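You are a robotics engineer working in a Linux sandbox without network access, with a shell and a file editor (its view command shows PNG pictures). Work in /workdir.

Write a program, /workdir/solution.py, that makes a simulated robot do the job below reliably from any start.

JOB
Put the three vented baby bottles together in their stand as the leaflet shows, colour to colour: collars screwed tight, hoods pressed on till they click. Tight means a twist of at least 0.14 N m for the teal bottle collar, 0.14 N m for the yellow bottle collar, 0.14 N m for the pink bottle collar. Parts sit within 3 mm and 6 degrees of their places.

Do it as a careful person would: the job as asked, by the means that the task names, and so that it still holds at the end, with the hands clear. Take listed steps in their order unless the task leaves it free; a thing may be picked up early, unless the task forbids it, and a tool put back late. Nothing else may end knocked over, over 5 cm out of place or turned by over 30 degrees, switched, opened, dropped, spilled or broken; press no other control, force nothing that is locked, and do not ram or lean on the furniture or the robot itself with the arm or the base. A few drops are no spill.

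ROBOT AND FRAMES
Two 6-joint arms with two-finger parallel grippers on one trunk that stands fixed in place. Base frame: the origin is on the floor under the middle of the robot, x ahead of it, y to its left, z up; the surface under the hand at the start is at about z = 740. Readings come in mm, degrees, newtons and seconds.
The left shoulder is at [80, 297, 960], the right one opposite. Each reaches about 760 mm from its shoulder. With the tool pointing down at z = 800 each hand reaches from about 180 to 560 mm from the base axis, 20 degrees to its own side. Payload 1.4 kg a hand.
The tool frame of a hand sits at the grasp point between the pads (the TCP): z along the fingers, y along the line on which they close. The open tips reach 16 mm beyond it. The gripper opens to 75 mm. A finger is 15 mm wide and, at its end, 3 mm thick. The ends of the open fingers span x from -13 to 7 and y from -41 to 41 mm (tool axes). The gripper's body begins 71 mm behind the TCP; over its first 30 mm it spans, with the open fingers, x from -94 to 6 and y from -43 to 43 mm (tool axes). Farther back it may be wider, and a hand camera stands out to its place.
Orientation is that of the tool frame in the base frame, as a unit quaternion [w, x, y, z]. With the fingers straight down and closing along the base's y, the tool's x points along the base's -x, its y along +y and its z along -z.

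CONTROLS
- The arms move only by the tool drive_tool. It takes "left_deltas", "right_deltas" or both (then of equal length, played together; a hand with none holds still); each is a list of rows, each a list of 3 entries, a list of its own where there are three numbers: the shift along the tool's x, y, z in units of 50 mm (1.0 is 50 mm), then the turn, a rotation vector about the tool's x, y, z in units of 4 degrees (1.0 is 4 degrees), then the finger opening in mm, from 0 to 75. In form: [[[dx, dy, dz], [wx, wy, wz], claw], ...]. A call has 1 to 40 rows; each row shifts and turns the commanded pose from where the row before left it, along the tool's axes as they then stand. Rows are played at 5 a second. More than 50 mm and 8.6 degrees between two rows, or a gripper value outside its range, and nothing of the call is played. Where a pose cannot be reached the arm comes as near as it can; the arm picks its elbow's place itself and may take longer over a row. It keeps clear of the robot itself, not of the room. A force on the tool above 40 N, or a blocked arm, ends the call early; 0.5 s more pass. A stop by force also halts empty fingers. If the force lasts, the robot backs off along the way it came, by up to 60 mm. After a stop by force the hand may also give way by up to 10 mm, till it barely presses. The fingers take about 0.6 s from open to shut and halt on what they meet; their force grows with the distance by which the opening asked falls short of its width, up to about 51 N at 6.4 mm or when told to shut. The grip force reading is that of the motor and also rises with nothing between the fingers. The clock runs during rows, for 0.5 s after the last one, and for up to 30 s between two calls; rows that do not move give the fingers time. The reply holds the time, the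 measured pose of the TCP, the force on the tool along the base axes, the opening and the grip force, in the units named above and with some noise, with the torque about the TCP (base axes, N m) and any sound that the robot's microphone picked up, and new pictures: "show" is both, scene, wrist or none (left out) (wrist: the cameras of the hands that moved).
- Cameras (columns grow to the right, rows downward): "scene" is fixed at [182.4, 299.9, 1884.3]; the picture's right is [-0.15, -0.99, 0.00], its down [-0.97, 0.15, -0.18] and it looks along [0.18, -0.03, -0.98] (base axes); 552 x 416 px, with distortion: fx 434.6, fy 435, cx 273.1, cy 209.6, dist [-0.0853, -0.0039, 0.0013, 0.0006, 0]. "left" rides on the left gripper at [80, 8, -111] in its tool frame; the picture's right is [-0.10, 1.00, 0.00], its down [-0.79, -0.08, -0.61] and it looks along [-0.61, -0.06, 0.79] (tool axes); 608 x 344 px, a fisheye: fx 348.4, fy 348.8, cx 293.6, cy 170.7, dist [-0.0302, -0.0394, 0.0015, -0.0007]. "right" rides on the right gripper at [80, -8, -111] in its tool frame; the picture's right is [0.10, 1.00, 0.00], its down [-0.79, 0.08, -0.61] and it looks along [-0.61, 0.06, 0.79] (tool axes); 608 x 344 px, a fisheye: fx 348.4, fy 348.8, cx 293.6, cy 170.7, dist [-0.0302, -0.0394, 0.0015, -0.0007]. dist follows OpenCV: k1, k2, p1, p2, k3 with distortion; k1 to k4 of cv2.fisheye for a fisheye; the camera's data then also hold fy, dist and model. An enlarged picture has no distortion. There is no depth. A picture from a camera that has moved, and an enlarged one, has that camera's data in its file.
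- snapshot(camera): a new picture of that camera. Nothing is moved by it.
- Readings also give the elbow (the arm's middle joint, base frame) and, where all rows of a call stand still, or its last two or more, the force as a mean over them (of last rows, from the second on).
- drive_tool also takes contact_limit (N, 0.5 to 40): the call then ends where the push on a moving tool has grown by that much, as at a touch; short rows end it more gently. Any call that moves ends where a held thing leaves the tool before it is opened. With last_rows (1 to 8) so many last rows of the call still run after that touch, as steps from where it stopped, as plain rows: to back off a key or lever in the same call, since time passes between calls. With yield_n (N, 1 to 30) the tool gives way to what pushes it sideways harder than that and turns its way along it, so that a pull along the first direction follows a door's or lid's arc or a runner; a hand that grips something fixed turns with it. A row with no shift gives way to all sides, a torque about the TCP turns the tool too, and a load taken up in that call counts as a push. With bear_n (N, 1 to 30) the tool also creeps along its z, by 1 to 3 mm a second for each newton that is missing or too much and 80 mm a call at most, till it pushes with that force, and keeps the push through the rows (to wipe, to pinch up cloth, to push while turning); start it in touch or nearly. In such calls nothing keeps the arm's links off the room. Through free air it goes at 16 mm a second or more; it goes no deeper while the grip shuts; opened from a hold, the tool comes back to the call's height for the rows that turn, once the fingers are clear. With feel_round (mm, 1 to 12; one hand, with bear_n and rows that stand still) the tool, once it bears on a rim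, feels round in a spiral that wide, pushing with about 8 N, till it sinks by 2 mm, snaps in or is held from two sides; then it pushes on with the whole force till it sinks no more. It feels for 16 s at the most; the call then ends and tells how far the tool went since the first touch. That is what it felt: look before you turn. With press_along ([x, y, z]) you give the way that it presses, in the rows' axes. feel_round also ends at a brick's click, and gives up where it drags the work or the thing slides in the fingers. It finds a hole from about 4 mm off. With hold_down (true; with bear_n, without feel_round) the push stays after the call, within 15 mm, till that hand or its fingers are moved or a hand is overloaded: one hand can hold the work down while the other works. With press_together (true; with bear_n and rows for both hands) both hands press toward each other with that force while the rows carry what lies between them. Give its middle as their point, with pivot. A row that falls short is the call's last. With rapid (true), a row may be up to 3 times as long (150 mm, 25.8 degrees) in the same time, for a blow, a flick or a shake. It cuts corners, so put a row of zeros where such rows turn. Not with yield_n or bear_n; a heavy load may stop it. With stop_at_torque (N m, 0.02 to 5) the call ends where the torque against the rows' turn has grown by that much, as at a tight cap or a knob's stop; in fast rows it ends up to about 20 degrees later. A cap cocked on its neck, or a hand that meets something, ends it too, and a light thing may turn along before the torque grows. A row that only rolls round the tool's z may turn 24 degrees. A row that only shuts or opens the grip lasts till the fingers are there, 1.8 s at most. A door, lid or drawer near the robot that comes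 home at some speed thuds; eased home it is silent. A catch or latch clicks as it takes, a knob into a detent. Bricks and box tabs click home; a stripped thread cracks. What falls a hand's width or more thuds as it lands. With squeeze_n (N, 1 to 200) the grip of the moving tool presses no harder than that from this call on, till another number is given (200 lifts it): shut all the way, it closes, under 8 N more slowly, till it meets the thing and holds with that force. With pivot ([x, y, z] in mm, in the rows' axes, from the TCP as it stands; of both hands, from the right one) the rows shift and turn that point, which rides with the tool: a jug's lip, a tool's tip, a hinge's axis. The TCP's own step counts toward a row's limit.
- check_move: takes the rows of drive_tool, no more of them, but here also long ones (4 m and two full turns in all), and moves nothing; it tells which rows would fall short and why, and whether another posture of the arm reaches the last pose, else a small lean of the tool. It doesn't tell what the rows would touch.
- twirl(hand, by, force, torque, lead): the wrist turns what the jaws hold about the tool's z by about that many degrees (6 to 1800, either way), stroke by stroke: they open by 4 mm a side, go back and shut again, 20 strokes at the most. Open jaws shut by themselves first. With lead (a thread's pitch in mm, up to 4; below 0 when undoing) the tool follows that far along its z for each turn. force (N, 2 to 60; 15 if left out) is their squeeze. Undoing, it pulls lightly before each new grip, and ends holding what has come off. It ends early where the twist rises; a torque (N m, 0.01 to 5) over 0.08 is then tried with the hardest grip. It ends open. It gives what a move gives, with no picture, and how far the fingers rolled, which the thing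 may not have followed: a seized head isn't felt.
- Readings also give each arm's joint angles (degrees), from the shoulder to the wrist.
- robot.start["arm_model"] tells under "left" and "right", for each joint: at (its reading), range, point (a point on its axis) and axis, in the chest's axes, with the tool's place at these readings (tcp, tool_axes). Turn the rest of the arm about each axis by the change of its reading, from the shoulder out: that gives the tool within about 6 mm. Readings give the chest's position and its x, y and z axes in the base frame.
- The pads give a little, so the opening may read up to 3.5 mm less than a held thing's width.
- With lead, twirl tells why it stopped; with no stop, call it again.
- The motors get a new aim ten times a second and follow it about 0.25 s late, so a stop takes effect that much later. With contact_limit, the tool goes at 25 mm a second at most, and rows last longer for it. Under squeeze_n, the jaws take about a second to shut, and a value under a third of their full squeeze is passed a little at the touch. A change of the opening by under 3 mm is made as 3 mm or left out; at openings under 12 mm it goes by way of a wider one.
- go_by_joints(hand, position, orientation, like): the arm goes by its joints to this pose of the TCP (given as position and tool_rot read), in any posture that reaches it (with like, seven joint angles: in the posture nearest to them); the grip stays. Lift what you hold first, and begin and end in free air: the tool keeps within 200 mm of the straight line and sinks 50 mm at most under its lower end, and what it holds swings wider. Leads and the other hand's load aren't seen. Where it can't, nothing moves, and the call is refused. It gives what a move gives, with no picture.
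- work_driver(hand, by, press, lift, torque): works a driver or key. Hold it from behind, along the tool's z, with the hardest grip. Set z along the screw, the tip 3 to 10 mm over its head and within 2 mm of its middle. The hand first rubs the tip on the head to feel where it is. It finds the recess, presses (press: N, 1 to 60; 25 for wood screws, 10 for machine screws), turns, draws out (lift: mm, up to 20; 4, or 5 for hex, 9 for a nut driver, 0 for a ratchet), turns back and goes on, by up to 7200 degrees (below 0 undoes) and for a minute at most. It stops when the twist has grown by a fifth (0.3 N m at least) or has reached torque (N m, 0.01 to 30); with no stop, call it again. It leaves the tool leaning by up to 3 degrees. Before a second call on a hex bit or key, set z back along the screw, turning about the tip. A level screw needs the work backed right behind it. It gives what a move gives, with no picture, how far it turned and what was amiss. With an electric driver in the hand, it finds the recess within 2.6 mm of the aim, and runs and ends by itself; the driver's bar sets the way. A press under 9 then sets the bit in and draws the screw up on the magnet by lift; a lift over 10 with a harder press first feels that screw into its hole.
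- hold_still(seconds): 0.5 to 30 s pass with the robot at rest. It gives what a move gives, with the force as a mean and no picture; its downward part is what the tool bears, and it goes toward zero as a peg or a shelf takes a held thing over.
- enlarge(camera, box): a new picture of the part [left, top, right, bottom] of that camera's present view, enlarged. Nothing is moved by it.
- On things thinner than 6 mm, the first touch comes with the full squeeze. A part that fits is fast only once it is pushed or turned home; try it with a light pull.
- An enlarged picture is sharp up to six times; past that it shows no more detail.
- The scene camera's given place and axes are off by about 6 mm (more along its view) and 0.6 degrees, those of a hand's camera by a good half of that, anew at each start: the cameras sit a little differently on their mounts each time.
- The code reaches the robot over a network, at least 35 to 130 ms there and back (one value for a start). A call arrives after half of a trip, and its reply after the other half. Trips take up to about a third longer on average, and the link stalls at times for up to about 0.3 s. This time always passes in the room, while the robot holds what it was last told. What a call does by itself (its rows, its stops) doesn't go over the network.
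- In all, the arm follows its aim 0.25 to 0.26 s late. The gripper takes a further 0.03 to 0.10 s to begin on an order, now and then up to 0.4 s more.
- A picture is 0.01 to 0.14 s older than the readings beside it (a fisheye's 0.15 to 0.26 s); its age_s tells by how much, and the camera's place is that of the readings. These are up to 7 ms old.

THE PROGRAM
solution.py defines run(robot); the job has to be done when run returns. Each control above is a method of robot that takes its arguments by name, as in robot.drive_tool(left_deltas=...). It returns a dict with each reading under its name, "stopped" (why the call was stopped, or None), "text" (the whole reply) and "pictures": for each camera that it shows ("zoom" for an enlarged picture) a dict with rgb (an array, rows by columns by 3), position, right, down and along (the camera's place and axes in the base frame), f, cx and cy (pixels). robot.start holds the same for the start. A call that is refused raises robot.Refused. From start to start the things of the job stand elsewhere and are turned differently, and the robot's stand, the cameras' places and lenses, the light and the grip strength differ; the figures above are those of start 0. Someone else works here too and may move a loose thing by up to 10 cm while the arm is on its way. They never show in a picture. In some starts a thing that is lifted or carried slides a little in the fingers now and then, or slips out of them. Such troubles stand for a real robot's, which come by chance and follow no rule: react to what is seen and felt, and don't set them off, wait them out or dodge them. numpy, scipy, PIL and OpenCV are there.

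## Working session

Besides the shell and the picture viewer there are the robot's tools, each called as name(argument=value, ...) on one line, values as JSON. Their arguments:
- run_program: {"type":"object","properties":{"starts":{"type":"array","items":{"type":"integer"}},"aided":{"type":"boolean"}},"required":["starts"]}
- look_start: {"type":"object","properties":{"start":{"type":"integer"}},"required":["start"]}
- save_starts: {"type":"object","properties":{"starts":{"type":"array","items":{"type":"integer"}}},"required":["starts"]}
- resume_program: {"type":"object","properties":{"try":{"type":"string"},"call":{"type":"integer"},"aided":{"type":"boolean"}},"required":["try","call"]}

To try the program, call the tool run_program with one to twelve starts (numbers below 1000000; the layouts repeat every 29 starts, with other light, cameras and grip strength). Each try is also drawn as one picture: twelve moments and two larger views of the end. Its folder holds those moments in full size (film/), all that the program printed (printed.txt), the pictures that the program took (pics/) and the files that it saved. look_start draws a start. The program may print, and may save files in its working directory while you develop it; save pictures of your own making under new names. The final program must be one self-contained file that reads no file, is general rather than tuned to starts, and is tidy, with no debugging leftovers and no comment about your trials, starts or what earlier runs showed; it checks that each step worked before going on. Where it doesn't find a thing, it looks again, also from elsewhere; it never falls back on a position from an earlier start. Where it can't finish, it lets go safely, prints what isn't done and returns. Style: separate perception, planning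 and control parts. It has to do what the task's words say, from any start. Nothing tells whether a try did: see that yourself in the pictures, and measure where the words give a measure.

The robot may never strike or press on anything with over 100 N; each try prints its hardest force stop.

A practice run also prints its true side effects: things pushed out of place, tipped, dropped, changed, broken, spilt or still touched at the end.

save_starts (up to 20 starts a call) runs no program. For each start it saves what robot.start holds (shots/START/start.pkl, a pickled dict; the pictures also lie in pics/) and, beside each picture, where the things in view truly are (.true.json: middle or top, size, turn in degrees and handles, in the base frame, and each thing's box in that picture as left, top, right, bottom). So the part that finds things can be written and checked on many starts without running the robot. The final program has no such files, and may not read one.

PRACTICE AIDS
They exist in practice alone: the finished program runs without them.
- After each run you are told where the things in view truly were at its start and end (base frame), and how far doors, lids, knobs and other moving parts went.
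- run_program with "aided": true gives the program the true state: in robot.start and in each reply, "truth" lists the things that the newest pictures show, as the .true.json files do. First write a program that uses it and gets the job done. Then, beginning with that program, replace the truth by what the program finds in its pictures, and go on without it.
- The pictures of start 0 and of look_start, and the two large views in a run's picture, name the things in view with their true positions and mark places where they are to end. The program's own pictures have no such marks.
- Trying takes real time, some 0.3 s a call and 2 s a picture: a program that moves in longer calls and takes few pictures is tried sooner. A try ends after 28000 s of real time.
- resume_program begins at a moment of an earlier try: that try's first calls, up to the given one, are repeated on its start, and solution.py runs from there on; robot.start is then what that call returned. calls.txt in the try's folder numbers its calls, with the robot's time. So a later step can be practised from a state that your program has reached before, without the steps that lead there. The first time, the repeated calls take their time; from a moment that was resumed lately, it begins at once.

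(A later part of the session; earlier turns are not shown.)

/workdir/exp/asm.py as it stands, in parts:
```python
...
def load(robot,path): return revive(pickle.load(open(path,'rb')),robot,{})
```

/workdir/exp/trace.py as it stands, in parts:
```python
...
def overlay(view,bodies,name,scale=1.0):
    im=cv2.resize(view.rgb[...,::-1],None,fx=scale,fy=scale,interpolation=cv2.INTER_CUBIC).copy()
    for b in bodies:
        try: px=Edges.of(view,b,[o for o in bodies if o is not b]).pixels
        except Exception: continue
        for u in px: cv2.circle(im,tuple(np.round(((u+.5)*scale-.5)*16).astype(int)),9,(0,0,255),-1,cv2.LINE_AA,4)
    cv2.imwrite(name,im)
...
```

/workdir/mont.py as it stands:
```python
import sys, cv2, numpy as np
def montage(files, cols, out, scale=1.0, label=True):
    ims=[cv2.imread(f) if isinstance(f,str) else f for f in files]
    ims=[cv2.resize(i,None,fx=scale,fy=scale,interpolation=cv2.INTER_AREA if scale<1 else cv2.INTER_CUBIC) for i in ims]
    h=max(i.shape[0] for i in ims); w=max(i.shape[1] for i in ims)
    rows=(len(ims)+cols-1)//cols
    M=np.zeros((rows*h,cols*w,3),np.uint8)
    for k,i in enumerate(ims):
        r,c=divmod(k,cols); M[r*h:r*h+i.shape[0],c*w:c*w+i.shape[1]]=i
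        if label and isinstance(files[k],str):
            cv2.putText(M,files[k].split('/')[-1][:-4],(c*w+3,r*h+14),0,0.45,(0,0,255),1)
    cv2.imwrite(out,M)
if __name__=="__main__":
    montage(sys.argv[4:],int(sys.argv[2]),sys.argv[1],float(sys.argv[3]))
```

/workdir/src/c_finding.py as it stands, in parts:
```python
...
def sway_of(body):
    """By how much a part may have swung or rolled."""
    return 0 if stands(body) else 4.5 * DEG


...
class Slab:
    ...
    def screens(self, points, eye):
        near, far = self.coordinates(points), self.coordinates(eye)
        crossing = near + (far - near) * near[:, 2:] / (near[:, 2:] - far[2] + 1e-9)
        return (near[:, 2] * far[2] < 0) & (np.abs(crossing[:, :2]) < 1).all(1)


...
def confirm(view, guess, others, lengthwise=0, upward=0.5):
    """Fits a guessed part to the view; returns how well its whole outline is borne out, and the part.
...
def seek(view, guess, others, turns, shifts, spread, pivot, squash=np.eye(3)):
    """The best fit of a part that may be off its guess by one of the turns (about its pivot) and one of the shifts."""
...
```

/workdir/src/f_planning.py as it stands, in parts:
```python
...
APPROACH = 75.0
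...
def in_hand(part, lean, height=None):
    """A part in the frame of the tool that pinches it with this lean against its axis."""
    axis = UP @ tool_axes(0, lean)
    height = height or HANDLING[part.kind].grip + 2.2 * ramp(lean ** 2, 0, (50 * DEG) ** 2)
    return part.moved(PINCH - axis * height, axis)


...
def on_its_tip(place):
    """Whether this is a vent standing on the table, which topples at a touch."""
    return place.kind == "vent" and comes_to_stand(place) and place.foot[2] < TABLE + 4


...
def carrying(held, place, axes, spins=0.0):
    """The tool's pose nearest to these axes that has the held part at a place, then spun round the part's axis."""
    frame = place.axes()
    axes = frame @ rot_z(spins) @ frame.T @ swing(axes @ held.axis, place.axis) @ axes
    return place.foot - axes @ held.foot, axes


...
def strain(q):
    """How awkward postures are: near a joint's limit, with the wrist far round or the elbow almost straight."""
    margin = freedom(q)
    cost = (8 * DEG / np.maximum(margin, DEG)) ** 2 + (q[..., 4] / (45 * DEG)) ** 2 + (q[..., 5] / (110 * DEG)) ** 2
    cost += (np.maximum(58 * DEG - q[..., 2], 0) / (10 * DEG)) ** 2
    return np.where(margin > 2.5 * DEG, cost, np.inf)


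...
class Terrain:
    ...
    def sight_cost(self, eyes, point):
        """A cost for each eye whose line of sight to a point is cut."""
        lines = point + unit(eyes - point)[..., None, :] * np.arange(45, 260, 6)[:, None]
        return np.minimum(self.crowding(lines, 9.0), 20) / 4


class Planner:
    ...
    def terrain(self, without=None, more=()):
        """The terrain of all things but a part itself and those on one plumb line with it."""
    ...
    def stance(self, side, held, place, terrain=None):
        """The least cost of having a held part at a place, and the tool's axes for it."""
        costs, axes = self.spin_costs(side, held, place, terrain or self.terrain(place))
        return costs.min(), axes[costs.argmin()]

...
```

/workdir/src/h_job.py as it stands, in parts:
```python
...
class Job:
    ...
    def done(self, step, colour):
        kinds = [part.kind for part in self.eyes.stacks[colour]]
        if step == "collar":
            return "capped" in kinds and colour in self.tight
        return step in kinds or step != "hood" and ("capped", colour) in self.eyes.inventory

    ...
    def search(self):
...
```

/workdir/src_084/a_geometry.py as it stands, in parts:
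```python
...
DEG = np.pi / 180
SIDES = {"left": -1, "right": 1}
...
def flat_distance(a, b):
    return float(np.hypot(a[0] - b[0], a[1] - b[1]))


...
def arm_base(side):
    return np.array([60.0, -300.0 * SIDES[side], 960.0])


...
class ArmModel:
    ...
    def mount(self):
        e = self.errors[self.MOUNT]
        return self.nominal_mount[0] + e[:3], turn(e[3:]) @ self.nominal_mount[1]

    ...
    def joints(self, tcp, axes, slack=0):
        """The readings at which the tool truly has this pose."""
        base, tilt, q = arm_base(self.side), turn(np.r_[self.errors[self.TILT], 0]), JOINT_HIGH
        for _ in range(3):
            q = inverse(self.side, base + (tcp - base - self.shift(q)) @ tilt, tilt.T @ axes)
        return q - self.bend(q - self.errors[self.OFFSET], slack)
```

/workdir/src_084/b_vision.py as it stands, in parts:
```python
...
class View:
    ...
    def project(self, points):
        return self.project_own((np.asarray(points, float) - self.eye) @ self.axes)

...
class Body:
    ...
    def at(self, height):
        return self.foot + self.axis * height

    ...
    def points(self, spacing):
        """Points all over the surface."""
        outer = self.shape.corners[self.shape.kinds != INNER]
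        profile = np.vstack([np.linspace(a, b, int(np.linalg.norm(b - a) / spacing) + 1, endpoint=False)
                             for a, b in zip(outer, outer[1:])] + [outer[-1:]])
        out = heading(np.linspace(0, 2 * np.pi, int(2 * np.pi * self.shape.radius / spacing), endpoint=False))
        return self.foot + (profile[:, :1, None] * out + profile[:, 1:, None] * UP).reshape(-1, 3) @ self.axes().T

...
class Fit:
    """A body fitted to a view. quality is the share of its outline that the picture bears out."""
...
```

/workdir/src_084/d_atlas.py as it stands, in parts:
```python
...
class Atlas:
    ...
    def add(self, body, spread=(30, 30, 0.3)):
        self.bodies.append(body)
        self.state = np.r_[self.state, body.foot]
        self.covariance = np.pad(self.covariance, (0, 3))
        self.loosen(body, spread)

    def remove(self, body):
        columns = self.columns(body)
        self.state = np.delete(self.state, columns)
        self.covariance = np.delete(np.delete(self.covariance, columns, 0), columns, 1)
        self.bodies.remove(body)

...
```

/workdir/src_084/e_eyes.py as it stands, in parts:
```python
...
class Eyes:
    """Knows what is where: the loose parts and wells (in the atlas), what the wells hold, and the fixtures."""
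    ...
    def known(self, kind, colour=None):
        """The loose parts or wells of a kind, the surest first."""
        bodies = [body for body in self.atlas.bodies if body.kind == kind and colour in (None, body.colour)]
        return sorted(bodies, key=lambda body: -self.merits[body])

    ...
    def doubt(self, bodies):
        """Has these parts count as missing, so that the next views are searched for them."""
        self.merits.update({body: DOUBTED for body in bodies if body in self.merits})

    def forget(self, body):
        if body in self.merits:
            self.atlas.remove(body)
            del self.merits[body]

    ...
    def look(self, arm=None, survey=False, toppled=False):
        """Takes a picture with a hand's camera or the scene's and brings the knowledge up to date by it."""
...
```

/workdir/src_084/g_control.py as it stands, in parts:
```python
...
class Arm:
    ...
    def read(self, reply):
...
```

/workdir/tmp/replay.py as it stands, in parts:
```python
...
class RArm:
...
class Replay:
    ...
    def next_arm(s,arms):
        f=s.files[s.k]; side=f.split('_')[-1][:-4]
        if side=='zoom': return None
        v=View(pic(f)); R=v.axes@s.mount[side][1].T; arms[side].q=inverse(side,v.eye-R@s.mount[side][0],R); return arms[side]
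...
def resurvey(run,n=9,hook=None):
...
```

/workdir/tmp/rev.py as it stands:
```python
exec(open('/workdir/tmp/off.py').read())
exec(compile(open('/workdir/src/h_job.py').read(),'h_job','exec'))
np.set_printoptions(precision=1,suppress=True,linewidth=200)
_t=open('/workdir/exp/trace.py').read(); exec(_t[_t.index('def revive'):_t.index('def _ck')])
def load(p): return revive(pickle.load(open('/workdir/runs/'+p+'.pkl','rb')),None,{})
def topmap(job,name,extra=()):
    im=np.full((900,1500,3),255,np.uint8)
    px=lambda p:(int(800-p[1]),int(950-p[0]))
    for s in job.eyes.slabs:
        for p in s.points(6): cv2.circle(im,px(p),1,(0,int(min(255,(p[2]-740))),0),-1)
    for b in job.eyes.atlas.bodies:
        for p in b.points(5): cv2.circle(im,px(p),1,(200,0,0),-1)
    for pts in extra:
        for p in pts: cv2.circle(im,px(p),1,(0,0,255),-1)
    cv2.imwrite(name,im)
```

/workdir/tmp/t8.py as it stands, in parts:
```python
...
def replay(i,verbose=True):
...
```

```bash
cd /workdir; grep -n "^class Fit" -A75 src/b_vision.py; grep -n "^def seek" -A32 src/*.py | cut -d- -f3-; grep -n "^def confirm" -A22 src/*.py | cut -d- -f3-;  grep -n "^def outline" -A40 src/*.py | cut -d- -f3-
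```

```text
290:class Fit:
291-    """A body fitted to a view. quality is the share of its outline that the picture bears out."""
292-
293-    def __init__(self, view, guess, others=(), spread=(3, 3, 3), sway=0.0, reaches=(5, 3, 2, 1.5), pivot=None,
294-                 squash=np.eye(3)):
295-        self.body, self.quality, self.count, self.shown = guess.moved(guess.foot), 0.0, 0, 0.0
296-        prior, total = np.diag(1 / np.r_[spread, np.full(3, max(sway, 1e-5))] ** 2), np.zeros(6)
297-        pivot = guess.shape.height / 2 if pivot is None else pivot
298-        for reach in reaches:
299-            edges = Edges.of(view, self.body, others, squash=squash)
300-            if edges.outline.sum() < 8:
301-                return
302-            offsets, weights = edges.match(view, reach)
303-            pull, centre = view.pull(edges.points, edges.across), self.body.at(pivot)
304-            design = np.hstack([pull, np.cross(edges.points - centre, pull)])
305-            step, self.information = robust_step(design, offsets, weights * np.where(edges.outline, 1, 0.4),
306-                                                 reach / 3, prior, -total)
307-            total += step
308-            axis = turn(step[3:]) @ self.body.axis
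309-            self.body = guess.moved(centre + step[:3] - axis * pivot, axis)
310-        agrees = (np.abs(offsets - design @ step) < 0.8) * np.minimum(2 * weights, 1)
311-        self.count, self.quality = int(edges.outline.sum()), float(agrees[edges.outline].mean())
312-        self.shown = self.count / Edges.of(view, self.body, unscreened=True).outline.sum()
313-
314-    def scatter(self, view):
315-        """The covariance of the fitted middle: what the edges leave open plus what the shape may be off."""
316-        ray = self.body.middle() - view.eye
317-        return (np.linalg.inv(self.information[:3, :3] + 1e-3 * np.eye(3)) / self.quality ** 2
318-                + np.outer(ray, ray) * 0.008 ** 2 + np.eye(3) * (0.15 + 0.3 * view.pixel_size(view.eye + ray)) ** 2)
319-
320-
321-def mosaic(tiles):
322-    """One picture put together from enlarged pictures of the same camera."""
323-    f = min(tile["f"] for tile in tiles)
324-    corners = np.array([(np.array(corner) - [tile["cx"], tile["cy"]]) * f / tile["f"] for tile in tiles
325-                        for corner in ((0, 0), tile["rgb"].shape[1::-1])])
326-    centre, size = -corners.min(0), np.ptp(corners, axis=0).astype(int)
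327-    rgb = np.zeros((size[1], size[0], 3), np.uint8)
328-    for tile in tiles:
329-        scale = f / tile["f"]
330-        warp = np.c_[np.eye(2) * scale, centre - np.array([tile["cx"], tile["cy"]]) * scale]
331-        cv2.warpAffine(tile["rgb"], warp, tuple(size), rgb, cv2.INTER_LINEAR, cv2.BORDER_TRANSPARENT)
332-    return dict(tiles[0], rgb=rgb, f=f, cx=centre[0], cy=centre[1])
333-
334-
335-FINGER_OUTLINE = np.array([(7, 23.8, -50.9), (6.8, 16.6, -32.7), (6.9, 10.1, -17.7), (6.6, 7.5, -10.4),
336-                           (6.7, 2.9, 15.3), (7, 1.8, 15.9), (6, 0, 16.1), (-4.3, 0, 15.9), (-17.6, 0, 1),
337-                           (-37.4, 1.4, -20.7)])
338-FINGER_PIECES = [np.array(corners, float) for corners in (
339-    [(7, 0, 16), (7, 2.8, 16), (-4.3, 0, 16), (7, 7.5, -10), (-27, 0, -10), (7, 0, -10)],
340-    [(7, 7.5, -10), (-27, 0, -10), (7, 0, -10), (7, 27, -56), (7, 0, -56), (-66, 0, -50)],
341-    [(8, 28, -54), (8, -50, -62), (-92, -50, -62), (-92, 28, -54), (8, 28, -90), (8, -50, -90)])]
342-
343-
344-def hide_fingers(view, tcp, axes, gap):
345-    for side in (-1, 1):
346-        for piece in FINGER_PIECES:
347-            view.hide(tcp + ((piece + [0, gap / 2, 0]) * [1, side, 1]) @ axes.T, 3)
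348-
349-
350-def fit_mount(view, gap):
351-    """Moves a view that is posed in its tool's frame until the open fingers fit; returns the information gained."""
352-    sides = [(a + (b - a) * t, b - a) for a, b in zip(FINGER_OUTLINE, FINGER_OUTLINE[1:])
353-             for t in np.arange(0.8, np.linalg.norm(b - a), 1.6) / np.linalg.norm(b - a)]
354-    points, tangents = np.array(sides).transpose(1, 0, 2) + [[[0, gap / 2, 0]], [[0, 0, 0]]]
355-    points, tangents = np.vstack([points, points * [1, -1, 1]]), unit(np.vstack([tangents, tangents * [1, -1, 1]]))
356-    prior, total = np.diag(1 / ArmModel.SPREAD[ArmModel.MOUNT] ** 2), np.zeros(6)
357-    for reach in (20, 14, 10, 6, 4, 2, 2):
358-        edges = Edges(view, points, tangents, tangents, np.ones(len(points), bool))
359-        offsets, weights = edges.match(view, reach)
360-        step, information = robust_step(view.leverage(edges), offsets, weights * view.shows(edges.pixels, 3),
361-                                        reach / 3, prior, -total)
362-        view.shift(step)
363-        total += step
364-    return information
src/c_finding.py:238:def seek(view, guess, others, turns, shifts, spread, pivot, squash=np.eye(3)):
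    """The best fit of a part that may be off its guess by one of the turns (about its pivot) and one of the shifts."""
    def fitted(body):
        return Fit(view, body, others, spread, 4 * DEG, pivot=pivot, squash=squash)

    best, guesses = fitted(guess), []
    if best.quality < 0.75:
        for vector in turns:
            axis = turn(vector) @ guess.axis
            turned = guess.moved(guess.at(pivot) - pivot * axis, axis)
            edges = Edges.of(view, turned, others, 8, squash=squash)
            if len(edges) >= 10:
                merits = edges.evidence(view, view.project(edges.points + shifts[:, None]))
                guesses.append((merits.max(), turned.moved(turned.foot + shifts[merits.argmax()])))
    for _, body in sorted(guesses, key=lambda pair: -pair[0])[:4]:
        best = max(best, fitted(body), key=lambda fit: fit.quality + 0.1 * (fit is best))
    return best


def clash(a, b):
    """Whether two parts would take up the same room."""
    spans = [np.array([body.at(h) for h in np.linspace(0.2, 0.8, 4) * body.shape.height]) for body in (a, b)]
    nearest = np.linalg.norm((spans[0][:, None] - spans[1])[..., :2], axis=2).min()
    return nearest < 0.7 * max(a.shape.radius, b.shape.radius) + 6


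def overlap_in(view, a, b):
    """Whether two parts would cover much the same pixels of a view."""
    heads = [view.project(body.at(75) if body.kind == "vent" else body.middle()) for body in (a, b)]
    return np.linalg.norm(heads[0] - heads[1]) * view.pixel_size(a.foot) < max(a.shape.radius, b.shape.radius)


def has_support(body, slabs):
src/c_finding.py:221:def confirm(view, guess, others, lengthwise=0, upward=0.5):
    """Fits a guessed part to the view; returns how well its whole outline is borne out, and the part.

    lengthwise is how much farther a lying part may be off along its axis than across it; upward, how far in height.
    """
    edges = Edges.of(view, guess, others)
    if edges.outline.sum() < 14:
        return 0, guess
    along, across = (np.arange(-leeway, leeway + 0.1, min(1.5, 1.5 * view.pixel_size(guess.foot)))
                     for leeway in (6 + lengthwise * np.hypot(*guess.axis[:2]), 6))
    shifts = np.array(list(itertools.product(along, across, [0]))) @ rot_z(-np.arctan2(guess.axis[1], guess.axis[0]))
    moves = view.project(guess.middle() + shifts) - view.project(guess.middle())
    guess = guess.moved(guess.foot + shifts[edges.evidence(view, edges.pixels + moves[:, None]).argmax()])
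    fit = Fit(view, guess, others, (4, 4, upward), sway_of(guess))
    return fit.quality * min(1, 0.25 + fit.shown), fit.body


def seek(view, guess, others, turns, shifts, spread, pivot, squash=np.eye(3)):
    """The best fit of a part that may be off its guess by one of the turns (about its pivot) and one of the shifts."""
    def fitted(body):
        return Fit(view, body, others, spread, 4 * DEG, pivot=pivot, squash=squash)

    best, guesses = fitted(guess), []
```

```bash
cd /workdir; grep -n '"vent"' src/b_vision.py | head -5; grep -n -A6 '"vent": Shape' src/*.py | head -12; cat > tmp/h2.py <<'E'
exec(open('/workdir/tmp/replay.py').read())
cases=[]
for f in sorted(glob.glob('/workdir/runs/0[4578]*/log.txt'),reverse=True):
    L=open(f).read().split('\n'); run=f.split('/')[-2]; last=None
    for l in L:
        if 'PICK Move' in l: last=l
        m=re.search(r'reloc vent .* n(\d+) .* elbow (\d+)',l)
        if m and (int(m[2])<62 or int(m[1])<110) and last:
            n=int(last.split()[0][1:]); lay=int(run.split('start')[1])%29
            if (run,n) not in [c[:2] for c in cases]: cases.append((run,n,lay,l))
print(len(cases)); done=set()
for run,n,lay,l in cases:
    try: job=load(run+'/ck%04d'%n)
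    except Exception as e: continue
    P=job.planner; vars(P).setdefault('failed_grips',[])
    vs=[p for p in job.eyes.known('vent') if on_its_tip(p)]
    if not vs: continue
    part=max(vs,key=lambda p:min(flat_distance(p.foot,arm_base(s)) for s in SIDES))
    key=(lay,tuple((part.foot[:2]/50).round()))
    if key in done: continue
    done.add(key)
    side=min(SIDES,key=lambda s:flat_distance(part.foot,arm_base(s))); T=P.terrain(part); model=P.arms[side].model
    print(run,lay,part.foot,l, 'slab top',max(s.points(5)[:,2].max() for s in job.eyes.slabs if s.points(5)[:,2].max()<900))
    for lean in (34,40,45,49,52,55):
        held=in_hand(part,lean*DEG); c,ax=P.stance(side,held,part,T)
        if not np.isfinite(c): continue
        tcp,ax=carrying(held,part,ax); poses=np.array([tcp-k*APPROACH*ax[:,2] for k in (0,.4,1)]); q=model.joints(poses,ax)
        eyes=poses+ax@model.mount()[0]
        print('   lean',lean,'cost %.1f elbow %.0f strain %.1f'%(c,q[0,2]/DEG,strain(q).max()),'eye z',eyes[:,2],'sight',[T.sight_cost(eyes,part.at(h)) for h in (72,78,86)])
E
time python3 tmp/h2.py
```

```text
146:    "vent": Shape([(0, 0, INNER), (3.9, 0, SMOOTH), (4, 67, CREASE), (14.6, 67, SMOOTH), (16.4, 69, SMOOTH),
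src/b_vision.py:146:    "vent": Shape([(0, 0, INNER), (3.9, 0, SMOOTH), (4, 67, CREASE), (14.6, 67, SMOOTH), (16.4, 69, SMOOTH),
src/b_vision.py-147-                   (16.4, 72, CREASE), (19, 72, SMOOTH), (19, 74, CREASE), (13, 74, SMOOTH), (13, 76.5, CREASE),
src/b_vision.py-148-                   (12, 77.5, SMOOTH), (7, 77.5, SMOOTH), (7, 85.9, CREASE), (6, 87, SMOOTH), (0, 87, INNER)]),
src/b_vision.py-149-    "teat": Shape([(0, 0, INNER), (19.1, 0, SMOOTH), (19.1, 2, CREASE), (15.2, 2, CREASE), (15.4, 12, SMOOTH),
src/b_vision.py-150-                   (13.7, 19.1, SMOOTH), (8, 25.2, SMOOTH), (5, 29.9, SMOOTH), (5.7, 35.7, SMOOTH),
src/b_vision.py-151-                   (4.6, 38.4, SMOOTH), (3.5, 39.8, SMOOTH), (0, 40, INNER)]),
src/b_vision.py-152-    "collar": Shape([(21, 0, INNER), (24.6, 0, SMOOTH), (24.6, 13.8, CREASE), (22.6, 13.8, SMOOTH),
30
083_start318328 24 [723.  423.9 740. ] #177 341s   reloc vent q0.89 n183 ray/side/up [3.2 0.9 0.4] elbow 58  slab top 822.0
   lean 45 cost 32.5 elbow 31 strain 12.0 eye z [854.  875.2 907. ] sight [array([0.6, 0.2, 0.2]), array([0.2, 0.2, 0.2]), array([0.2, 0.1, 0.1])]
   lean 49 cost 19.6 elbow 50 strain 0.7 eye z [844.4 864.  893.6] sight [array([1.5, 0.6, 0.2]), array([0.6, 0.2, 0.2]), array([0.2, 0.2, 0.1])]
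   lean 52 cost 6.0 elbow 56 strain 0.2 eye z [836.9 855.4 883.1] sight [array([0.6, 0.2, 0.2]), array([0.6, 0.2, 0.2]), array([0.6, 0.2, 0.1])]
   lean 55 cost 1.2 elbow 62 strain 0.1 eye z [829.3 846.6 872.4] sight [array([0.6, 0.6, 0.2]), array([0.6, 0.6, 0.2]), array([0.6, 0.2, 0.1])]
073_start215059 24 [725.1 429.8 739.9] #183 368s   reloc vent q0.41 n134 ray/side/up [7.8 8.  0.9] elbow 49 UNUSED slab top 822.0
   lean 49 cost 21.8 elbow 48 strain 1.1 eye z [846.3 866.  895.5] sight [array([0.6, 0.6, 0.2]), array([0.6, 0.2, 0.2]), array([0.2, 0.2, 0.1])]
   lean 52 cost 6.8 elbow 55 strain 0.2 eye z [838.7 857.2 884.9] sight [array([0.2, 0.2, 0.2]), array([0.2, 0.2, 0.1]), array([0.2, 0.1, 0.1])]
   lean 55 cost 1.1 elbow 61 strain 0.1 eye z [831.1 848.3 874.1] sight [array([0.2, 0.2, 0.2]), array([0.2, 0.2, 0.2]), array([0.2, 0.2, 0.1])]
059_start924 25 [642.9 511.8 740.1] #165 327s   reloc vent q0.54 n82 ray/side/up [ 1.6 -0.5 -0.5] elbow 51 UNUSED slab top 822.0
   lean 40 cost 22.9 elbow 52 strain 0.5 eye z [869.4 892.4 926.9] sight [array([1.5, 0.6, 0.2]), array([0.2, 0.2, 0.1]), array([0.1, 0.1, 0. ])]
   lean 45 cost 7.8 elbow 62 strain 0.1 eye z [857.3 878.6 910.4] sight [array([4. , 1.5, 0.6]), array([0.6, 0.2, 0.2]), array([0.2, 0.1, 0.1])]
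   lean 49 cost 7.3 elbow 69 strain 0.1 eye z [847.5 867.2 896.7] sight [array([5. , 1.5, 0.6]), array([1.5, 0.6, 0.2]), array([0.6, 0.2, 0.1])]
   lean 52 cost 7.4 elbow 74 strain 0.2 eye z [840.  858.4 886.1] sight [array([5. , 5. , 1.5]), array([4. , 1.5, 0.6]), array([0.6, 0.2, 0.1])]
   lean 55 cost 7.4 elbow 79 strain 0.2 eye z [832.3 849.5 875.3] sight [array([5., 5., 4.]), array([5. , 1.5, 0.6]), array([1.5, 0.6, 0.2])]
059_start891 21 [703.6 507.6 740.1] #172 344s   reloc vent q0.88 n133 ray/side/up [ 2.7 -0.2  0.9] elbow 42  slab top 822.0
   lean 49 cost 25.5 elbow 40 strain 3.8 eye z [848.5 868.2 897.7] sight [array([0.6, 0.2, 0.2]), array([0.6, 0.2, 0.1]), array([0.2, 0.1, 0.1])]
   lean 52 cost 22.8 elbow 50 strain 0.8 eye z [841.  859.5 887.2] sight [array([4. , 0.6, 0.2]), array([1.5, 0.2, 0.1]), array([0.6, 0.2, 0.1])]
   lean 55 cost 10.1 elbow 56 strain 0.1 eye z [833.5 850.7 876.5] sight [array([5. , 1.5, 0.6]), array([4. , 0.6, 0.2]), array([0.6, 0.2, 0.1])]
059_start1082 9 [656.2 425.3 740. ] #145 294s   reloc vent q0.77 n132 ray/side/up [ 1.1  0.6 -0.2] elbow 55  slab top 822.0
   lean 34 cost 9.7 elbow 53 strain 0.3 eye z [879.7 904.6 941.9] sight [array([0.2, 0.1, 0.1]), array([0.1, 0.1, 0. ]), array([0.1, 0. , 0. ])]
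   lean 40 cost 0.8 elbow 68 strain 0.0 eye z [865.8 888.8 923.3] sight [array([0.2, 0.2, 0.1]), array([0.2, 0.1, 0.1]), array([0.1, 0.1, 0. ])]
   lean 45 cost 1.1 elbow 71 strain 0.3 eye z [854.  875.2 907. ] sight [array([0.6, 0.2, 0.1]), array([0.2, 0.1, 0.1]), array([0.1, 0.1, 0. ])]
   lean 49 cost 1.5 elbow 63 strain 1.0 eye z [844.4 864.  893.6] sight [array([0.6, 0.2, 0.1]), array([0.2, 0.1, 0.1]), array([0.2, 0.1, 0. ])]
   lean 52 cost 2.4 elbow 68 strain 1.1 eye z [836.9 855.4 883.1] sight [array([1.5, 0.2, 0.1]), array([0.6, 0.2, 0.1]), array([0.6, 0.1, 0. ])]
   lean 55 cost 2.3 elbow 64 strain 1.5 eye z [829.4 846.6 872.4] sight [array([1.5, 0.2, 0.1]), array([1.5, 0.2, 0.1]), array([1.5, 0.2, 0.1])]
059_start1052 8 [632.6 483.3 740.1] #222 461s   reloc vent q0.76 n136 ray/side/up [ 1.  -0.7  0.3] elbow 59  slab top 822.0
   lean 34 cost 24.0 elbow 44 strain 2.2 eye z [879.7 904.5 941.8] sight [array([0.6, 0.2, 0.1]), array([0.2, 0.1, 0.1]), array([0.1, 0. , 0. ])]
   lean 40 cost 7.1 elbow 59 strain 0.1 eye z [865.6 888.6 923.1] sight [array([0.6, 0.6, 0.2]), array([0.6, 0.2, 0.1]), array([0.1, 0.1, 0. ])]
   lean 45 cost 2.8 elbow 62 strain 0.3 eye z [853.6 874.8 906.6] sight [array([0.6, 0.2, 0.2]), array([0.6, 0.2, 0.1]), array([0.2, 0.1, 0.1])]
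   lean 49 cost 2.9 elbow 61 strain 0.7 eye z [843.9 863.6 893.1] sight [array([0.6, 0.2, 0.2]), array([0.6, 0.2, 0.1]), array([0.2, 0.1, 0.1])]
   lean 52 cost 4.5 elbow 65 strain 0.8 eye z [836.4 854.9 882.6] sight [array([1.5, 0.6, 0.2]), array([1.5, 0.2, 0.1]), array([0.6, 0.2, 0.1])]
   lean 55 cost 5.5 elbow 82 strain 0.2 eye z [828.8 846.  871.8] sight [array([5., 5., 4.]), array([5. , 4. , 0.6]), array([1.5, 0.6, 0.2])]
058_start758 4 [616.7 493.3 739.8] #145 290s   reloc vent q0.68 n179 ray/side/up [ 0.8 -0.7 -0.1] elbow 53  slab top 822.0
   lean 34 cost 12.8 elbow 51 strain 0.5 eye z [881.6 906.4 943.7] sight [array([0., 0., 0.]), array([0., 0., 0.]), array([0., 0., 0.])]
   lean 40 cost 0.1 elbow 65 strain 0.1 eye z [867.7 890.6 925.1] sight [array([0.1, 0. , 0. ]), array([0., 0., 0.]), array([0., 0., 0.])]
   lean 45 cost 0.1 elbow 75 strain 0.0 eye z [855.8 877.  908.8] sight [array([0.1, 0.1, 0. ]), array([0.1, 0. , 0. ]), array([0.1, 0. , 0. ])]
   lean 49 cost 0.5 elbow 82 strain 0.0 eye z [846.1 865.8 895.3] sight [array([0.2, 0.1, 0.1]), array([0.2, 0.1, 0. ]), array([0.2, 0.1, 0. ])]
   lean 52 cost 1.2 elbow 68 strain 1.0 eye z [838.7 857.2 884.9] sight [array([0.1, 0. , 0. ]), array([0.1, 0. , 0. ]), array([0.1, 0. , 0. ])]
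   lean 55 cost 1.3 elbow 72 strain 1.1 eye z [831.1 848.3 874.1] sight [array([0.1, 0. , 0. ]), array([0.2, 0.1, 0. ]), array([0.2, 0.1, 0. ])]
058_start758 4 [474.1 607.8 740. ] #170 338s   reloc vent q0.62 n168 ray/side/up [-0.9 -0.7 -0.6] elbow 57  slab top 822.0
   lean 34 cost 2.6 elbow 82 strain 0.2 eye z [881.7 906.6 943.9] sight [array([0.1, 0.2, 0.1]), array([0.1, 0.1, 0.1]), array([0.1, 0. , 0. ])]
   lean 40 cost 2.7 elbow 91 strain 0.3 eye z [867.8 890.8 925.3] sight [array([0.1, 0.1, 0.2]), array([0.1, 0.1, 0.1]), array([0.1, 0.1, 0. ])]
   lean 45 cost 2.7 elbow 97 strain 0.3 eye z [855.9 877.2 909. ] sight [array([0.1, 0.1, 0.1]), array([0.1, 0.1, 0.1]), array([0.1, 0.1, 0.1])]
   lean 49 cost 2.8 elbow 102 strain 0.4 eye z [846.3 866.  895.5] sight [array([0.1, 0.1, 0.1]), array([0.1, 0.1, 0.1]), array([0.1, 0.1, 0.1])]
   lean 52 cost 2.7 elbow 106 strain 0.4 eye z [838.9 857.3 885. ] sight [array([0.1, 0.1, 0.1]), array([0.1, 0.1, 0.1]), array([0.1, 0.1, 0.1])]
   lean 55 cost 2.7 elbow 109 strain 0.5 eye z [831.3 848.5 874.3] sight [array([0.1, 0.1, 0.1]), array([0.1, 0.1, 0.1]), array([0.1, 0.1, 0.1])]
058_start728 3 [659.7 525.7 740. ] #163 322s   reloc vent q0.79 n167 ray/side/up [ 2.  -0.2 -0.1] elbow 57  slab top 822.0
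   lean 40 cost 19.4 elbow 49 strain 1.0 eye z [871.9 894.9 929.4] sight [array([0.1, 0.1, 0.1]), array([0.1, 0.1, 0. ]), array([0.1, 0. , 0. ])]
   lean 45 cost 1.3 elbow 62 strain 0.1 eye z [859.9 881.2 913. ] sight [array([0.2, 0.1, 0.1]), array([0.2, 0.1, 0.1]), array([0.1, 0.1, 0. ])]
   lean 49 cost 0.9 elbow 69 strain 0.1 eye z [850.2 869.9 899.4] sight [array([0.6, 0.2, 0.1]), array([0.2, 0.1, 0.1]), array([0.2, 0.1, 0. ])]
   lean 52 cost 3.1 elbow 70 strain 0.3 eye z [842.7 861.1 888.8] sight [array([0.6, 0.2, 0.1]), array([0.6, 0.2, 0.1]), array([0.2, 0.1, 0. ])]
   lean 55 cost 5.3 elbow 78 strain 0.0 eye z [835.  852.2 878. ] sight [array([5. , 0.6, 0.6]), array([1.5, 0.6, 0.2]), array([0.6, 0.2, 0.1])]
058_start698 2 [564.  648.3 740. ] #111 222s   reloc vent q0.80 n173 ray/side/up [-0.8 -0.5 -0.1] elbow 58  slab top 822.0
   lean 34 cost 22.7 elbow 43 strain 2.7 eye z [885.6 910.4 947.7] sight [array([0., 0., 0.]), array([0., 0., 0.]), array([0., 0., 0.])]
   lean 40 cost 1.4 elbow 60 strain 0.1 eye z [872.  895.  929.5] sight [array([0., 0., 0.]), array([0., 0., 0.]), array([0., 0., 0.])]
   lean 45 cost 0.2 elbow 69 strain 0.1 eye z [860.4 881.7 913.5] sight [array([0.1, 0.1, 0. ]), array([0.1, 0. , 0. ]), array([0., 0., 0.])]
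   lean 49 cost 0.3 elbow 78 strain 0.0 eye z [851.  870.7 900.2] sight [array([0., 0., 0.]), array([0., 0., 0.]), array([0., 0., 0.])]
   lean 52 cost 0.3 elbow 82 strain 0.0 eye z [843.7 862.2 889.9] sight [array([0., 0., 0.]), array([0., 0., 0.]), array([0., 0., 0.])]
   lean 55 cost 0.3 elbow 86 strain 0.0 eye z [836.3 853.5 879.3] sight [array([0., 0., 0.]), array([0., 0., 0.]), array([0., 0., 0.])]
053_start20 20 [610.6 276.6 739.9] #167 339s   reloc vent q0.74 n130 ray/side/up [ 0.5 -0.9 -0.3] elbow 61  slab top 822.0
   lean 34 cost 0.6 elbow 67 strain 0.3 eye z [878.8 903.7 941. ] sight [array([0.1, 0.1, 0.1]), array([0.1, 0.1, 0.1]), array([0.1, 0. , 0. ])]
   lean 40 cost 0.9 elbow 82 strain 0.1 eye z [864.8 887.8 922.3] sight [array([0.6, 0.6, 0.2]), array([0.2, 0.2, 0.1]), array([0.2, 0.1, 0. ])]
   lean 45 cost 1.0 elbow 89 strain 0.2 eye z [852.9 874.1 905.9] sight [array([0.6, 0.6, 0.2]), array([0.6, 0.2, 0.2]), array([0.2, 0.1, 0.1])]
   lean 49 cost 2.5 elbow 94 strain 0.2 eye z [843.3 863.  892.5] sight [array([0.6, 0.6, 0.2]), array([0.6, 0.6, 0.2]), array([0.6, 0.2, 0.1])]
   lean 52 cost 1.6 elbow 98 strain 0.2 eye z [835.8 854.3 882. ] sight [array([0.6, 0.6, 0.6]), array([0.6, 0.6, 0.2]), array([0.6, 0.2, 0.2])]
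   lean 55 cost 1.6 elbow 101 strain 0.3 eye z [828.3 845.5 871.3] sight [array([0.6, 0.6, 0.6]), array([1.5, 0.6, 0.6]), array([1.5, 0.6, 0.2])]
047_start568 17 [653.  564.9 740. ] #163 322s   reloc vent q0.69 n75 ray/side/up [ 1.4  1.2 -0.2] elbow 54  slab top 822.0
   lean 40 cost 29.8 elbow 39 strain 4.0 eye z [867.6 890.6 925. ] sight [array([1.5, 0.6, 0.2]), array([0.2, 0.2, 0.1]), array([0.1, 0.1, 0. ])]
   lean 45 cost 11.4 elbow 56 strain 0.1 eye z [855.7 876.9 908.7] sight [array([4. , 1.5, 0.6]), array([0.6, 0.2, 0.2]), array([0.2, 0.1, 0.1])]
   lean 49 cost 5.0 elbow 60 strain 0.2 eye z [846.  865.7 895.2] sight [array([0.6, 0.6, 0.6]), array([0.6, 0.6, 0.2]), array([0.6, 0.2, 0.1])]
   lean 52 cost 2.9 elbow 63 strain 0.4 eye z [838.5 857.  884.7] sight [array([0.2, 0.2, 0.2]), array([0.2, 0.2, 0.2]), array([0.2, 0.2, 0.1])]
   lean 55 cost 2.8 elbow 68 strain 0.4 eye z [831.  848.2 874. ] sight [array([0.2, 0.2, 0.2]), array([0.2, 0.2, 0.2]), array([0.2, 0.2, 0.2])]
047_start506 13 [541.1 547.9 740.1] #165 321s   reloc vent q0.79 n176 ray/side/up [ 0.8  0.2 -0.7] elbow 55  slab top 822.0
   lean 34 cost 0.0 elbow 81 strain 0.0 eye z [879.8 904.7 942. ] sight [array([0., 0., 0.]), array([0., 0., 0.]), array([0., 0., 0.])]
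   lean 40 cost 0.0 elbow 91 strain 0.0 eye z [865.8 888.8 923.2] sight [array([0., 0., 0.]), array([0., 0., 0.]), array([0., 0., 0.])]
   lean 45 cost 0.1 elbow 97 strain 0.1 eye z [853.8 875.  906.8] sight [array([0., 0., 0.]), array([0., 0., 0.]), array([0., 0., 0.])]
   lean 49 cost 0.2 elbow 101 strain 0.2 eye z [844.1 863.8 893.3] sight [array([0.1, 0.1, 0.1]), array([0.1, 0.1, 0. ]), array([0.1, 0.1, 0. ])]
   lean 52 cost 0.3 elbow 107 strain 0.0 eye z [836.6 855.1 882.8] sight [array([0., 0., 0.]), array([0., 0., 0.]), array([0., 0., 0.])]
   lean 55 cost 0.3 elbow 110 strain 0.0 eye z [829.  846.2 872. ] sight [array([0., 0., 0.]), array([0., 0., 0.]), array([0., 0., 0.])]
047_start474 10 [602.2 149.6 739.9] #127 251s   reloc vent q0.77 n177 ray/side/up [ 1.8  0.6 -0.9] elbow 59  slab top 822.0
   lean 34 cost 0.1 elbow 69 strain 0.1 eye z [883.7 908.6 945.9] sight [array([0., 0., 0.]), array([0., 0., 0.]), array([0., 0., 0.])]
   lean 40 cost 0.2 elbow 79 strain 0.2 eye z [870.1 893.  927.5] sight [array([0., 0., 0.]), array([0., 0., 0.]), array([0., 0., 0.])]
   lean 45 cost 0.2 elbow 87 strain 0.2 eye z [858.4 879.6 911.4] sight [array([0., 0., 0.]), array([0., 0., 0.]), array([0., 0., 0.])]
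   lean 49 cost 0.2 elbow 93 strain 0.2 eye z [848.9 868.6 898.1] sight [array([0., 0., 0.]), array([0., 0., 0.]), array([0., 0., 0.])]
   lean 52 cost 0.4 elbow 98 strain 0.1 eye z [841.6 860.  887.7] sight [array([0. , 0.1, 0.1]), array([0.1, 0.1, 0.1]), array([0. , 0.1, 0. ])]
   lean 55 cost 0.5 elbow 102 strain 0.2 eye z [834.1 851.3 877.1] sight [array([0. , 0.1, 0.1]), array([0. , 0.1, 0.1]), array([0. , 0.1, 0.1])]
047_start474 10 [596.9 297.7 740.2] #159 314s   reloc vent q0.70 n80 ray/side/up [0.9 0.3 0. ] elbow 61  slab top 822.0
   lean 34 cost 9.0 elbow 62 strain 0.8 eye z [884.  908.8 946.2] sight [array([0.2, 0.2, 0.1]), array([0.1, 0.1, 0.1]), array([0.1, 0. , 0. ])]
   lean 40 cost 8.1 elbow 70 strain 0.9 eye z [870.3 893.3 927.8] sight [array([0.6, 0.6, 0.2]), array([0.2, 0.2, 0.1]), array([0.1, 0.1, 0. ])]
   lean 45 cost 8.3 elbow 75 strain 1.1 eye z [858.7 879.9 911.7] sight [array([1.5, 0.6, 0.6]), array([0.6, 0.2, 0.2]), array([0.2, 0.1, 0.1])]
   lean 49 cost 8.5 elbow 79 strain 1.3 eye z [849.2 868.9 898.4] sight [array([5. , 1.5, 0.6]), array([1.5, 0.6, 0.2]), array([0.2, 0.2, 0.1])]
   lean 52 cost 8.6 elbow 81 strain 1.4 eye z [841.9 860.3 888. ] sight [array([5. , 4. , 1.5]), array([4. , 0.6, 0.6]), array([0.6, 0.2, 0.1])]
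   lean 55 cost 8.8 elbow 84 strain 1.6 eye z [834.4 851.6 877.4] sight [array([5., 5., 4.]), array([5. , 1.5, 0.6]), array([1.5, 0.6, 0.2])]
047_start435 0 [630.1 648.  740.1] #160 322s   reloc vent q0.79 n69 ray/side/up [ 0.8 -0.4 -0.8] elbow 45  slab top 822.0
   lean 49 cost 27.3 elbow 45 strain 2.0 eye z [849.5 869.2 898.7] sight [array([5. , 1.5, 0.6]), array([1.5, 0.6, 0.2]), array([0.2, 0.2, 0.1])]
   lean 52 cost 15.4 elbow 53 strain 0.4 eye z [842.4 860.8 888.5] sight [array([5. , 4. , 1.5]), array([4. , 0.6, 0.2]), array([0.6, 0.2, 0.1])]
   lean 55 cost 7.0 elbow 59 strain 0.1 eye z [835.1 852.3 878.1] sight [array([5. , 5. , 1.5]), array([5. , 1.5, 0.6]), array([0.6, 0.2, 0.2])]
047_start269 8 [638.7 471.2 740.1] #172 357s   reloc vent q0.64 n140 ray/side/up [ 0.8 -0.2 -1. ] elbow 59  slab top 822.0
   lean 34 cost 23.4 elbow 43 strain 2.6 eye z [883.  907.9 945.2] sight [array([0.2, 0.1, 0.1]), array([0.2, 0.1, 0.1]), array([0.1, 0. , 0. ])]
   lean 40 cost 5.6 elbow 56 strain 0.2 eye z [869.2 892.2 926.6] sight [array([0.2, 0.2, 0.1]), array([0.2, 0.1, 0.1]), array([0.1, 0.1, 0. ])]
   lean 45 cost 2.0 elbow 62 strain 0.3 eye z [857.3 878.6 910.4] sight [array([0.2, 0.2, 0.1]), array([0.2, 0.1, 0.1]), array([0.1, 0.1, 0.1])]
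   lean 49 cost 1.9 elbow 65 strain 0.5 eye z [847.8 867.4 897. ] sight [array([0.6, 0.2, 0.1]), array([0.2, 0.2, 0.1]), array([0.2, 0.1, 0.1])]
   lean 52 cost 3.5 elbow 65 strain 0.8 eye z [840.3 858.8 886.5] sight [array([0.6, 0.2, 0.1]), array([0.6, 0.2, 0.1]), array([0.2, 0.1, 0.1])]
   lean 55 cost 5.3 elbow 85 strain 0.0 eye z [832.8 850.  875.8] sight [array([5. , 4. , 1.5]), array([5. , 1.5, 0.6]), array([1.5, 0.6, 0.2])]
real	0m2.429s
user	0m2.391s
sys	0m0.120s
```

```bash
cd /workdir; grep -n "def of" -A42 src/b_vision.py; grep -n "class Slab" -A40 src/*.py | cut -d- -f3-; grep -n "^def overlay\|^def _draw\|^def draw" -A22 exp/trace.py | head -60; cat > tmp/h3.py <<'E'
exec(open('/workdir/tmp/replay.py').read())
import time; t=time.time()
E,views,R=resurvey('084_start270280')
print(time.time()-t,[f.split('/')[-1] for f in R.files[R.k-2:R.k+2]])
for b in E.atlas.bodies: print(b,b.foot,E.merits[b])
E.robot=None
pickle.dump((E.atlas,E.slabs,E.merits),open('/workdir/tmp/h3.pkl','wb'))
E
python3 tmp/h3.py
```

```text
232:    def of(view, body, others=(), spacing=4.0, unscreened=False, squash=np.eye(3)):
233-        """The edges of a body that a view can show, some pixels apart; squash is how a grip deforms it."""
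234-        axes = body.axes()
235-        points, tangents, outward, outline = body.shape.edges((view.eye - body.foot) @ axes,
236-                                                              spacing * view.pixel_size(body.middle()))
237-        points, tangents, outward = points @ axes.T, tangents @ axes.T @ squash, outward @ axes.T
238-        probes, points = body.foot + points + 0.3 * outward, body.foot + points @ squash
239-        seen = unscreened | view.clear(view.project(points), 3) & ((points - view.eye) @ view.axes[:, 2] > 20)
240-        for screen in (body, *body.contents(), *others):
241-            seen[seen] = ~screen.screens(probes[seen], view.eye)
242-        return Edges(view, points[seen], tangents[seen], outward[seen], outline[seen])
243-
244-    def __len__(self):
245-        return len(self.points)
246-
247-    def only(self, chosen):
248-        part = copy.copy(self)
249-        vars(part).update({name: values[chosen] for name, values in vars(self).items()})
250-        return part
251-
252-    @staticmethod
253-    def joined(parts):
254-        whole = copy.copy(parts[0])
255-        vars(whole).update({name: np.concatenate([vars(part)[name] for part in parts]) for name in vars(whole)})
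256-        return whole
257-
258-    def match(self, view, reach):
259-        """For each point, how far off the picture's edge lies (pixels) and how plain that edge is (0 to 1)."""
260-        steps = np.arange(-reach - 1.5, reach + 1.51, 0.5)
261-        lines = self.pixels[:, None] + steps[:, None] * self.across[:, None]
262-        colours = sum(sample(view.lab, lines + k * self.along[:, None]) for k in (-1, 0, 1)) / 3
263-        slope, steps = np.linalg.norm(colours[:, 4:] - colours[:, :-4], axis=2), steps[2:-2]
264-        peaks = (slope[:, 1:-1] >= slope[:, :-2]) & (slope[:, 1:-1] > slope[:, 2:])
265-        merit = peaks * np.sqrt(slope[:, 1:-1]) * np.exp(-0.5 * (steps[1:-1] / reach) ** 2)
266-        best, each = merit.argmax(1) + 1, np.arange(len(self))
267-        before, peak, after = slope[each, best - 1], slope[each, best], slope[each, best + 1]
268-        offsets = steps[best] + 0.25 * (before - after) / np.minimum(before - 2 * peak + after, -1e-6)
269-        return np.clip(offsets, -reach, reach), np.clip((peak - 2.5) / 8, 0, 1) * (merit.max(1) > 0)
270-
271-    def evidence(self, view, pixels):
272-        """The mean strength (0 to 1) of the picture's edges across these edges, were they at these pixels."""
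273-        slope_x, slope_y = (sample(s, pixels) for s in view.slopes())
274-        across = np.linalg.norm(slope_x * self.across[:, :1] + slope_y * self.across[:, 1:], axis=-1)
src/c_finding.py:116:class Slab:
    """A flat rectangle, given by its middle and its two half sides."""

    def __init__(self, middle, first, second):
        self.frame = np.array([middle, first, second], float)

    def placed(self, xy, yaw):
        middle, first, second = self.frame @ rot_z(yaw).T
        return Slab(middle + [*xy, TABLE], first, second)

    def points(self, spacing):
        a, b = (np.linspace(-1, 1, int(2 * np.linalg.norm(side) / spacing) + 2) for side in self.frame[1:])
        return np.array([(1, *pair) for pair in itertools.product(a, b)]) @ self.frame

    def coordinates(self, points):
        middle, first, second = self.frame
        return (points - middle) @ np.linalg.inv([first, second, unit(np.cross(first, second))])

    def screens(self, points, eye):
        near, far = self.coordinates(points), self.coordinates(eye)
        crossing = near + (far - near) * near[:, 2:] / (near[:, 2:] - far[2] + 1e-9)
        return (near[:, 2] * far[2] < 0) & (np.abs(crossing[:, :2]) < 1).all(1)


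RACK = [Slab((0, 0, RACK_HEIGHT), (25, 0, 0), (0, 89, 0)), Slab((0, 0, 3), (39, 0, 0), (0, 90, 0)),
        Slab((0, 88, 42), (25, 0, 0), (0, 0, 40)), Slab((0, -88, 42), (25, 0, 0), (0, 0, 40))]
LEAFLET = [Slab((72, 0, 130), (72, 0, 130), (0, 210, 0)), Slab((75, 0, 2), (75, 0, 0), (0, 210, 0))]


class Plan:
    """Views redrawn as seen from above, in layers at different heights over the table."""

    CELL = 3.0
    LOW, HIGH, BORDER = np.array([135.0, -600.0]), np.array([850.0, 800.0]), 30

    def __init__(self, views):
        self.views, self.layers = views, {}
        self.maps = [{name: image.copy() for name, image in view.palette().maps.items()} for view in views]
        steps = (np.arange(low, high, self.CELL) for low, high in zip(self.LOW, self.HIGH))
        self.cells = np.stack(np.meshgrid(*steps, indexing="ij"), -1)
        self.inner = ((self.cells > self.LOW + self.BORDER) & (self.cells < self.HIGH - self.BORDER)).all(-1)
22:def overlay(view,bodies,name,scale=1.0):
23-    im=cv2.resize(view.rgb[...,::-1],None,fx=scale,fy=scale,interpolation=cv2.INTER_CUBIC).copy()
24-    for b in bodies:
25-        try: px=Edges.of(view,b,[o for o in bodies if o is not b]).pixels
26-        except Exception: continue
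27-        for u in px: cv2.circle(im,tuple(np.round(((u+.5)*scale-.5)*16).astype(int)),9,(0,0,255),-1,cv2.LINE_AA,4)
28-    cv2.imwrite(name,im)
29-def desc(x):
30-    if isinstance(x,Body): return '%s@%s'%(x,x.foot)+('' if abs(x.axis[2])>.9999 else ' ax%s'%(x.axis/DEG))
31-    if isinstance(x,Arm): return x.side
32-    if isinstance(x,Move): return 'Move(%.0f %s %s lean%.0f %s)'%(x.cost,x.side,desc(x.part),np.arctan2(-x.held.axis[0],-x.held.axis[2])/DEG,desc(x.spot) if x.spot else '')
33-    return '' if isinstance(x,(View,np.ndarray)) else str(x)
34-def wrap(cls,name,before=None,after=None,nest=False):
35-    f=getattr(cls,name)
36-    def g(self,*a,**k):
37-        if before: before(self,*a,**k)
38-        _S['depth']+=nest
39-        try: r=f(self,*a,**k)
40-        finally: _S['depth']-=nest
41-        if after: after(self,r,*a,**k)
42-        return r
43-    setattr(cls,name,g)
44-for _n in ('pick','put_down','insert','run_down','tighten','recover'): wrap(Hands,_n,lambda s,*a,_n=_n:log(_n.upper(),*map(desc,a)),nest=True)
22.760684728622437 ['032_right.png', '034_right.png', '037_right.png', '039_zoom.png']
teal well [435.  167.3 740.1] 6.0
yellow well [441.9 246.8 740.1] 6.0
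teal hood [591.3 292.  739.9] 8.0
yellow hood [647.3  24.4 739.9] 8.0
vent [332.  331.2 740. ] 4.910568654537201
pink well [448.  326.8 740. ] 5.860465109348297
pink collar [433.4 -92.4 740. ] 5.8518518805503845
teal bottle [419.9 639.3 740. ] 6.845555424690247
pink bottle [421.4 498.1 740. ] 6.829545438289642
vent [578.1 456.7 740. ] 5.8035905957221985
yellow bottle [296.6 465.4 740. ] 6.767836689949036
yellow collar [382.4   7.5 740. ] 5.75
teat [296.8  29.2 740. ] 3.695652186870575
vent [622.6 656.6 740. ] 1.6805963516235352
teal collar [ 249.1 -134.1  739.9] 3.661934018135071
teat [326.8 171.6 740.1] 3.8125
teat [252.5 130.3 740.1] 3.7833333611488342
pink hood [567.2  57.5 740.2] 1.6797385646237268
```

```bash
cd /workdir; cat > tmp/h4.py <<'E'
exec(open('/workdir/tmp/replay.py').read())
exec(_t[_t.index('def overlay'):_t.index('def desc')])
R=Replay('084_start270280'); at,slabs,merits=pickle.load(open('/workdir/tmp/h3.pkl','rb'))
arms={s:RArm(s,at.models[s]) for s in SIDES}; E=Eyes(R,arms,at); E.slabs,E.merits=slabs,merits
for b in list(at.bodies):
    if b.kind=='bottle' or b.kind=='vent' and b.foot[1]<600: E.forget(b); E.inventory.remove((b.kind,None))
part=E.known('vent')[0]; num=[int(f.split('/')[-1].split('_')[0]) for f in R.files]
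print([f.split('/')[-1] for f in R.files if 205<int(f.split('/')[-1].split('_')[0])<256])
for n in (num[num.index(219)-1],219,252,255,279,282,307,310):
    R.k=num.index(n); arm=R.next_arm(arms); near=n in (219,255,282,310); arm.gap=54. 
    if near: E.doubt([part])
    v=E.look(arm); others=E.screens(part)
    a,b=(Fit(v,s,others,(3,3,2),sway_of(part)) for s in (part,confirm(v,part,others)[1]))
    c=seek(v,part,others,[np.zeros(3)],np.array(list(itertools.product(range(-6,7,2),repeat=3))),(3,3,3),85)
    print(n,part.foot,part in E.merits,[(round(f.quality,2),f.count,f.body.foot-part.foot) for f in (a,b,c)])
    overlay(v,[part]+slabs,'/workdir/tmp/o%d.png'%n,2)
    im=cv2.imread('/workdir/tmp/o%d.png'%n)
    for s in slabs[:1]:
        for u in v.project(s.points(4)):
            if np.isfinite(u).all(): cv2.circle(im,tuple((u*2).astype(int)),1,(0,0,0),-1)
    cv2.imwrite('/workdir/tmp/o%d.png'%n,im[:330,300:900])
E
python3 tmp/h4.py; python3 mont.py tmp/m.png 3 1 tmp/o219.png tmp/o252.png tmp/o255.png tmp/o279.png tmp/o282.png tmp/o310.png
```

```text
['209_left.png', '211_left.png', '213_left.png', '215_left.png', '219_left.png', '224_left.png', '227_left.png', '229_left.png', '231_zoom.png', '232_zoom.png', '233_zoom.png', '234_zoom.png', '235_zoom.png', '236_zoom.png', '239_left.png', '241_left.png', '243_left.png', '245_left.png', '247_left.png', '250_left.png', '252_left.png', '255_left.png']
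215 [623.8 657.2 740. ] True [(0.77, 101, array([ 0.5,  0.1, -0.3])), (0.75, 101, array([ 0.4, -0. , -0.2])), (0.8, 99, array([ 0.7,  1.1, -0.3]))]
219 [623.8 657.2 740. ] True [(0.38, 105, array([-0.7,  0.8, -0.2])), (0.41, 107, array([-0.8,  0.7, -0.1])), (0.41, 107, array([ 3.8,  1.7, -0.3]))]
252 [623.9 657.3 740. ] True [(0.61, 101, array([ 0.2,  0.2, -0.2])), (0.62, 101, array([ 0.2,  0.1, -0.2])), (0.68, 99, array([ 0.5,  2. , -0.3]))]
255 [623.9 657.3 740. ] True [(0.38, 106, array([-1. ,  1.9, -0.1])), (0.39, 106, array([-0.8,  2. , -0.1])), (0.42, 109, array([ 5.3,  3.5, -0.4]))]
279 [624.  657.3 740. ] True [(0.68, 102, array([0.3, 0.1, 0. ])), (0.69, 102, array([ 0.3,  0.2, -0. ])), (0.75, 99, array([ 0.3,  1.8, -0.1]))]
282 [624.  657.3 740. ] True [(0.39, 107, array([-0.8,  0.8, -0.2])), (0.39, 107, array([-1.3,  0.5, -0.1])), (0.41, 109, array([ 0.7,  1.2, -0.4]))]
307 [624.  657.4 740. ] True [(0.71, 102, array([ 0.3,  0.4, -0.1])), (0.71, 102, array([ 0.3,  0.4, -0.1])), (0.77, 102, array([ 0.2,  1.3, -0.1]))]
310 [624.  657.4 740. ] True [(0.45, 105, array([-1.2,  0.5, -0.6])), (0.47, 107, array([-2.1,  0. , -0.3])), (0.5, 109, array([ 0.6,  1.3, -0.7]))]
```

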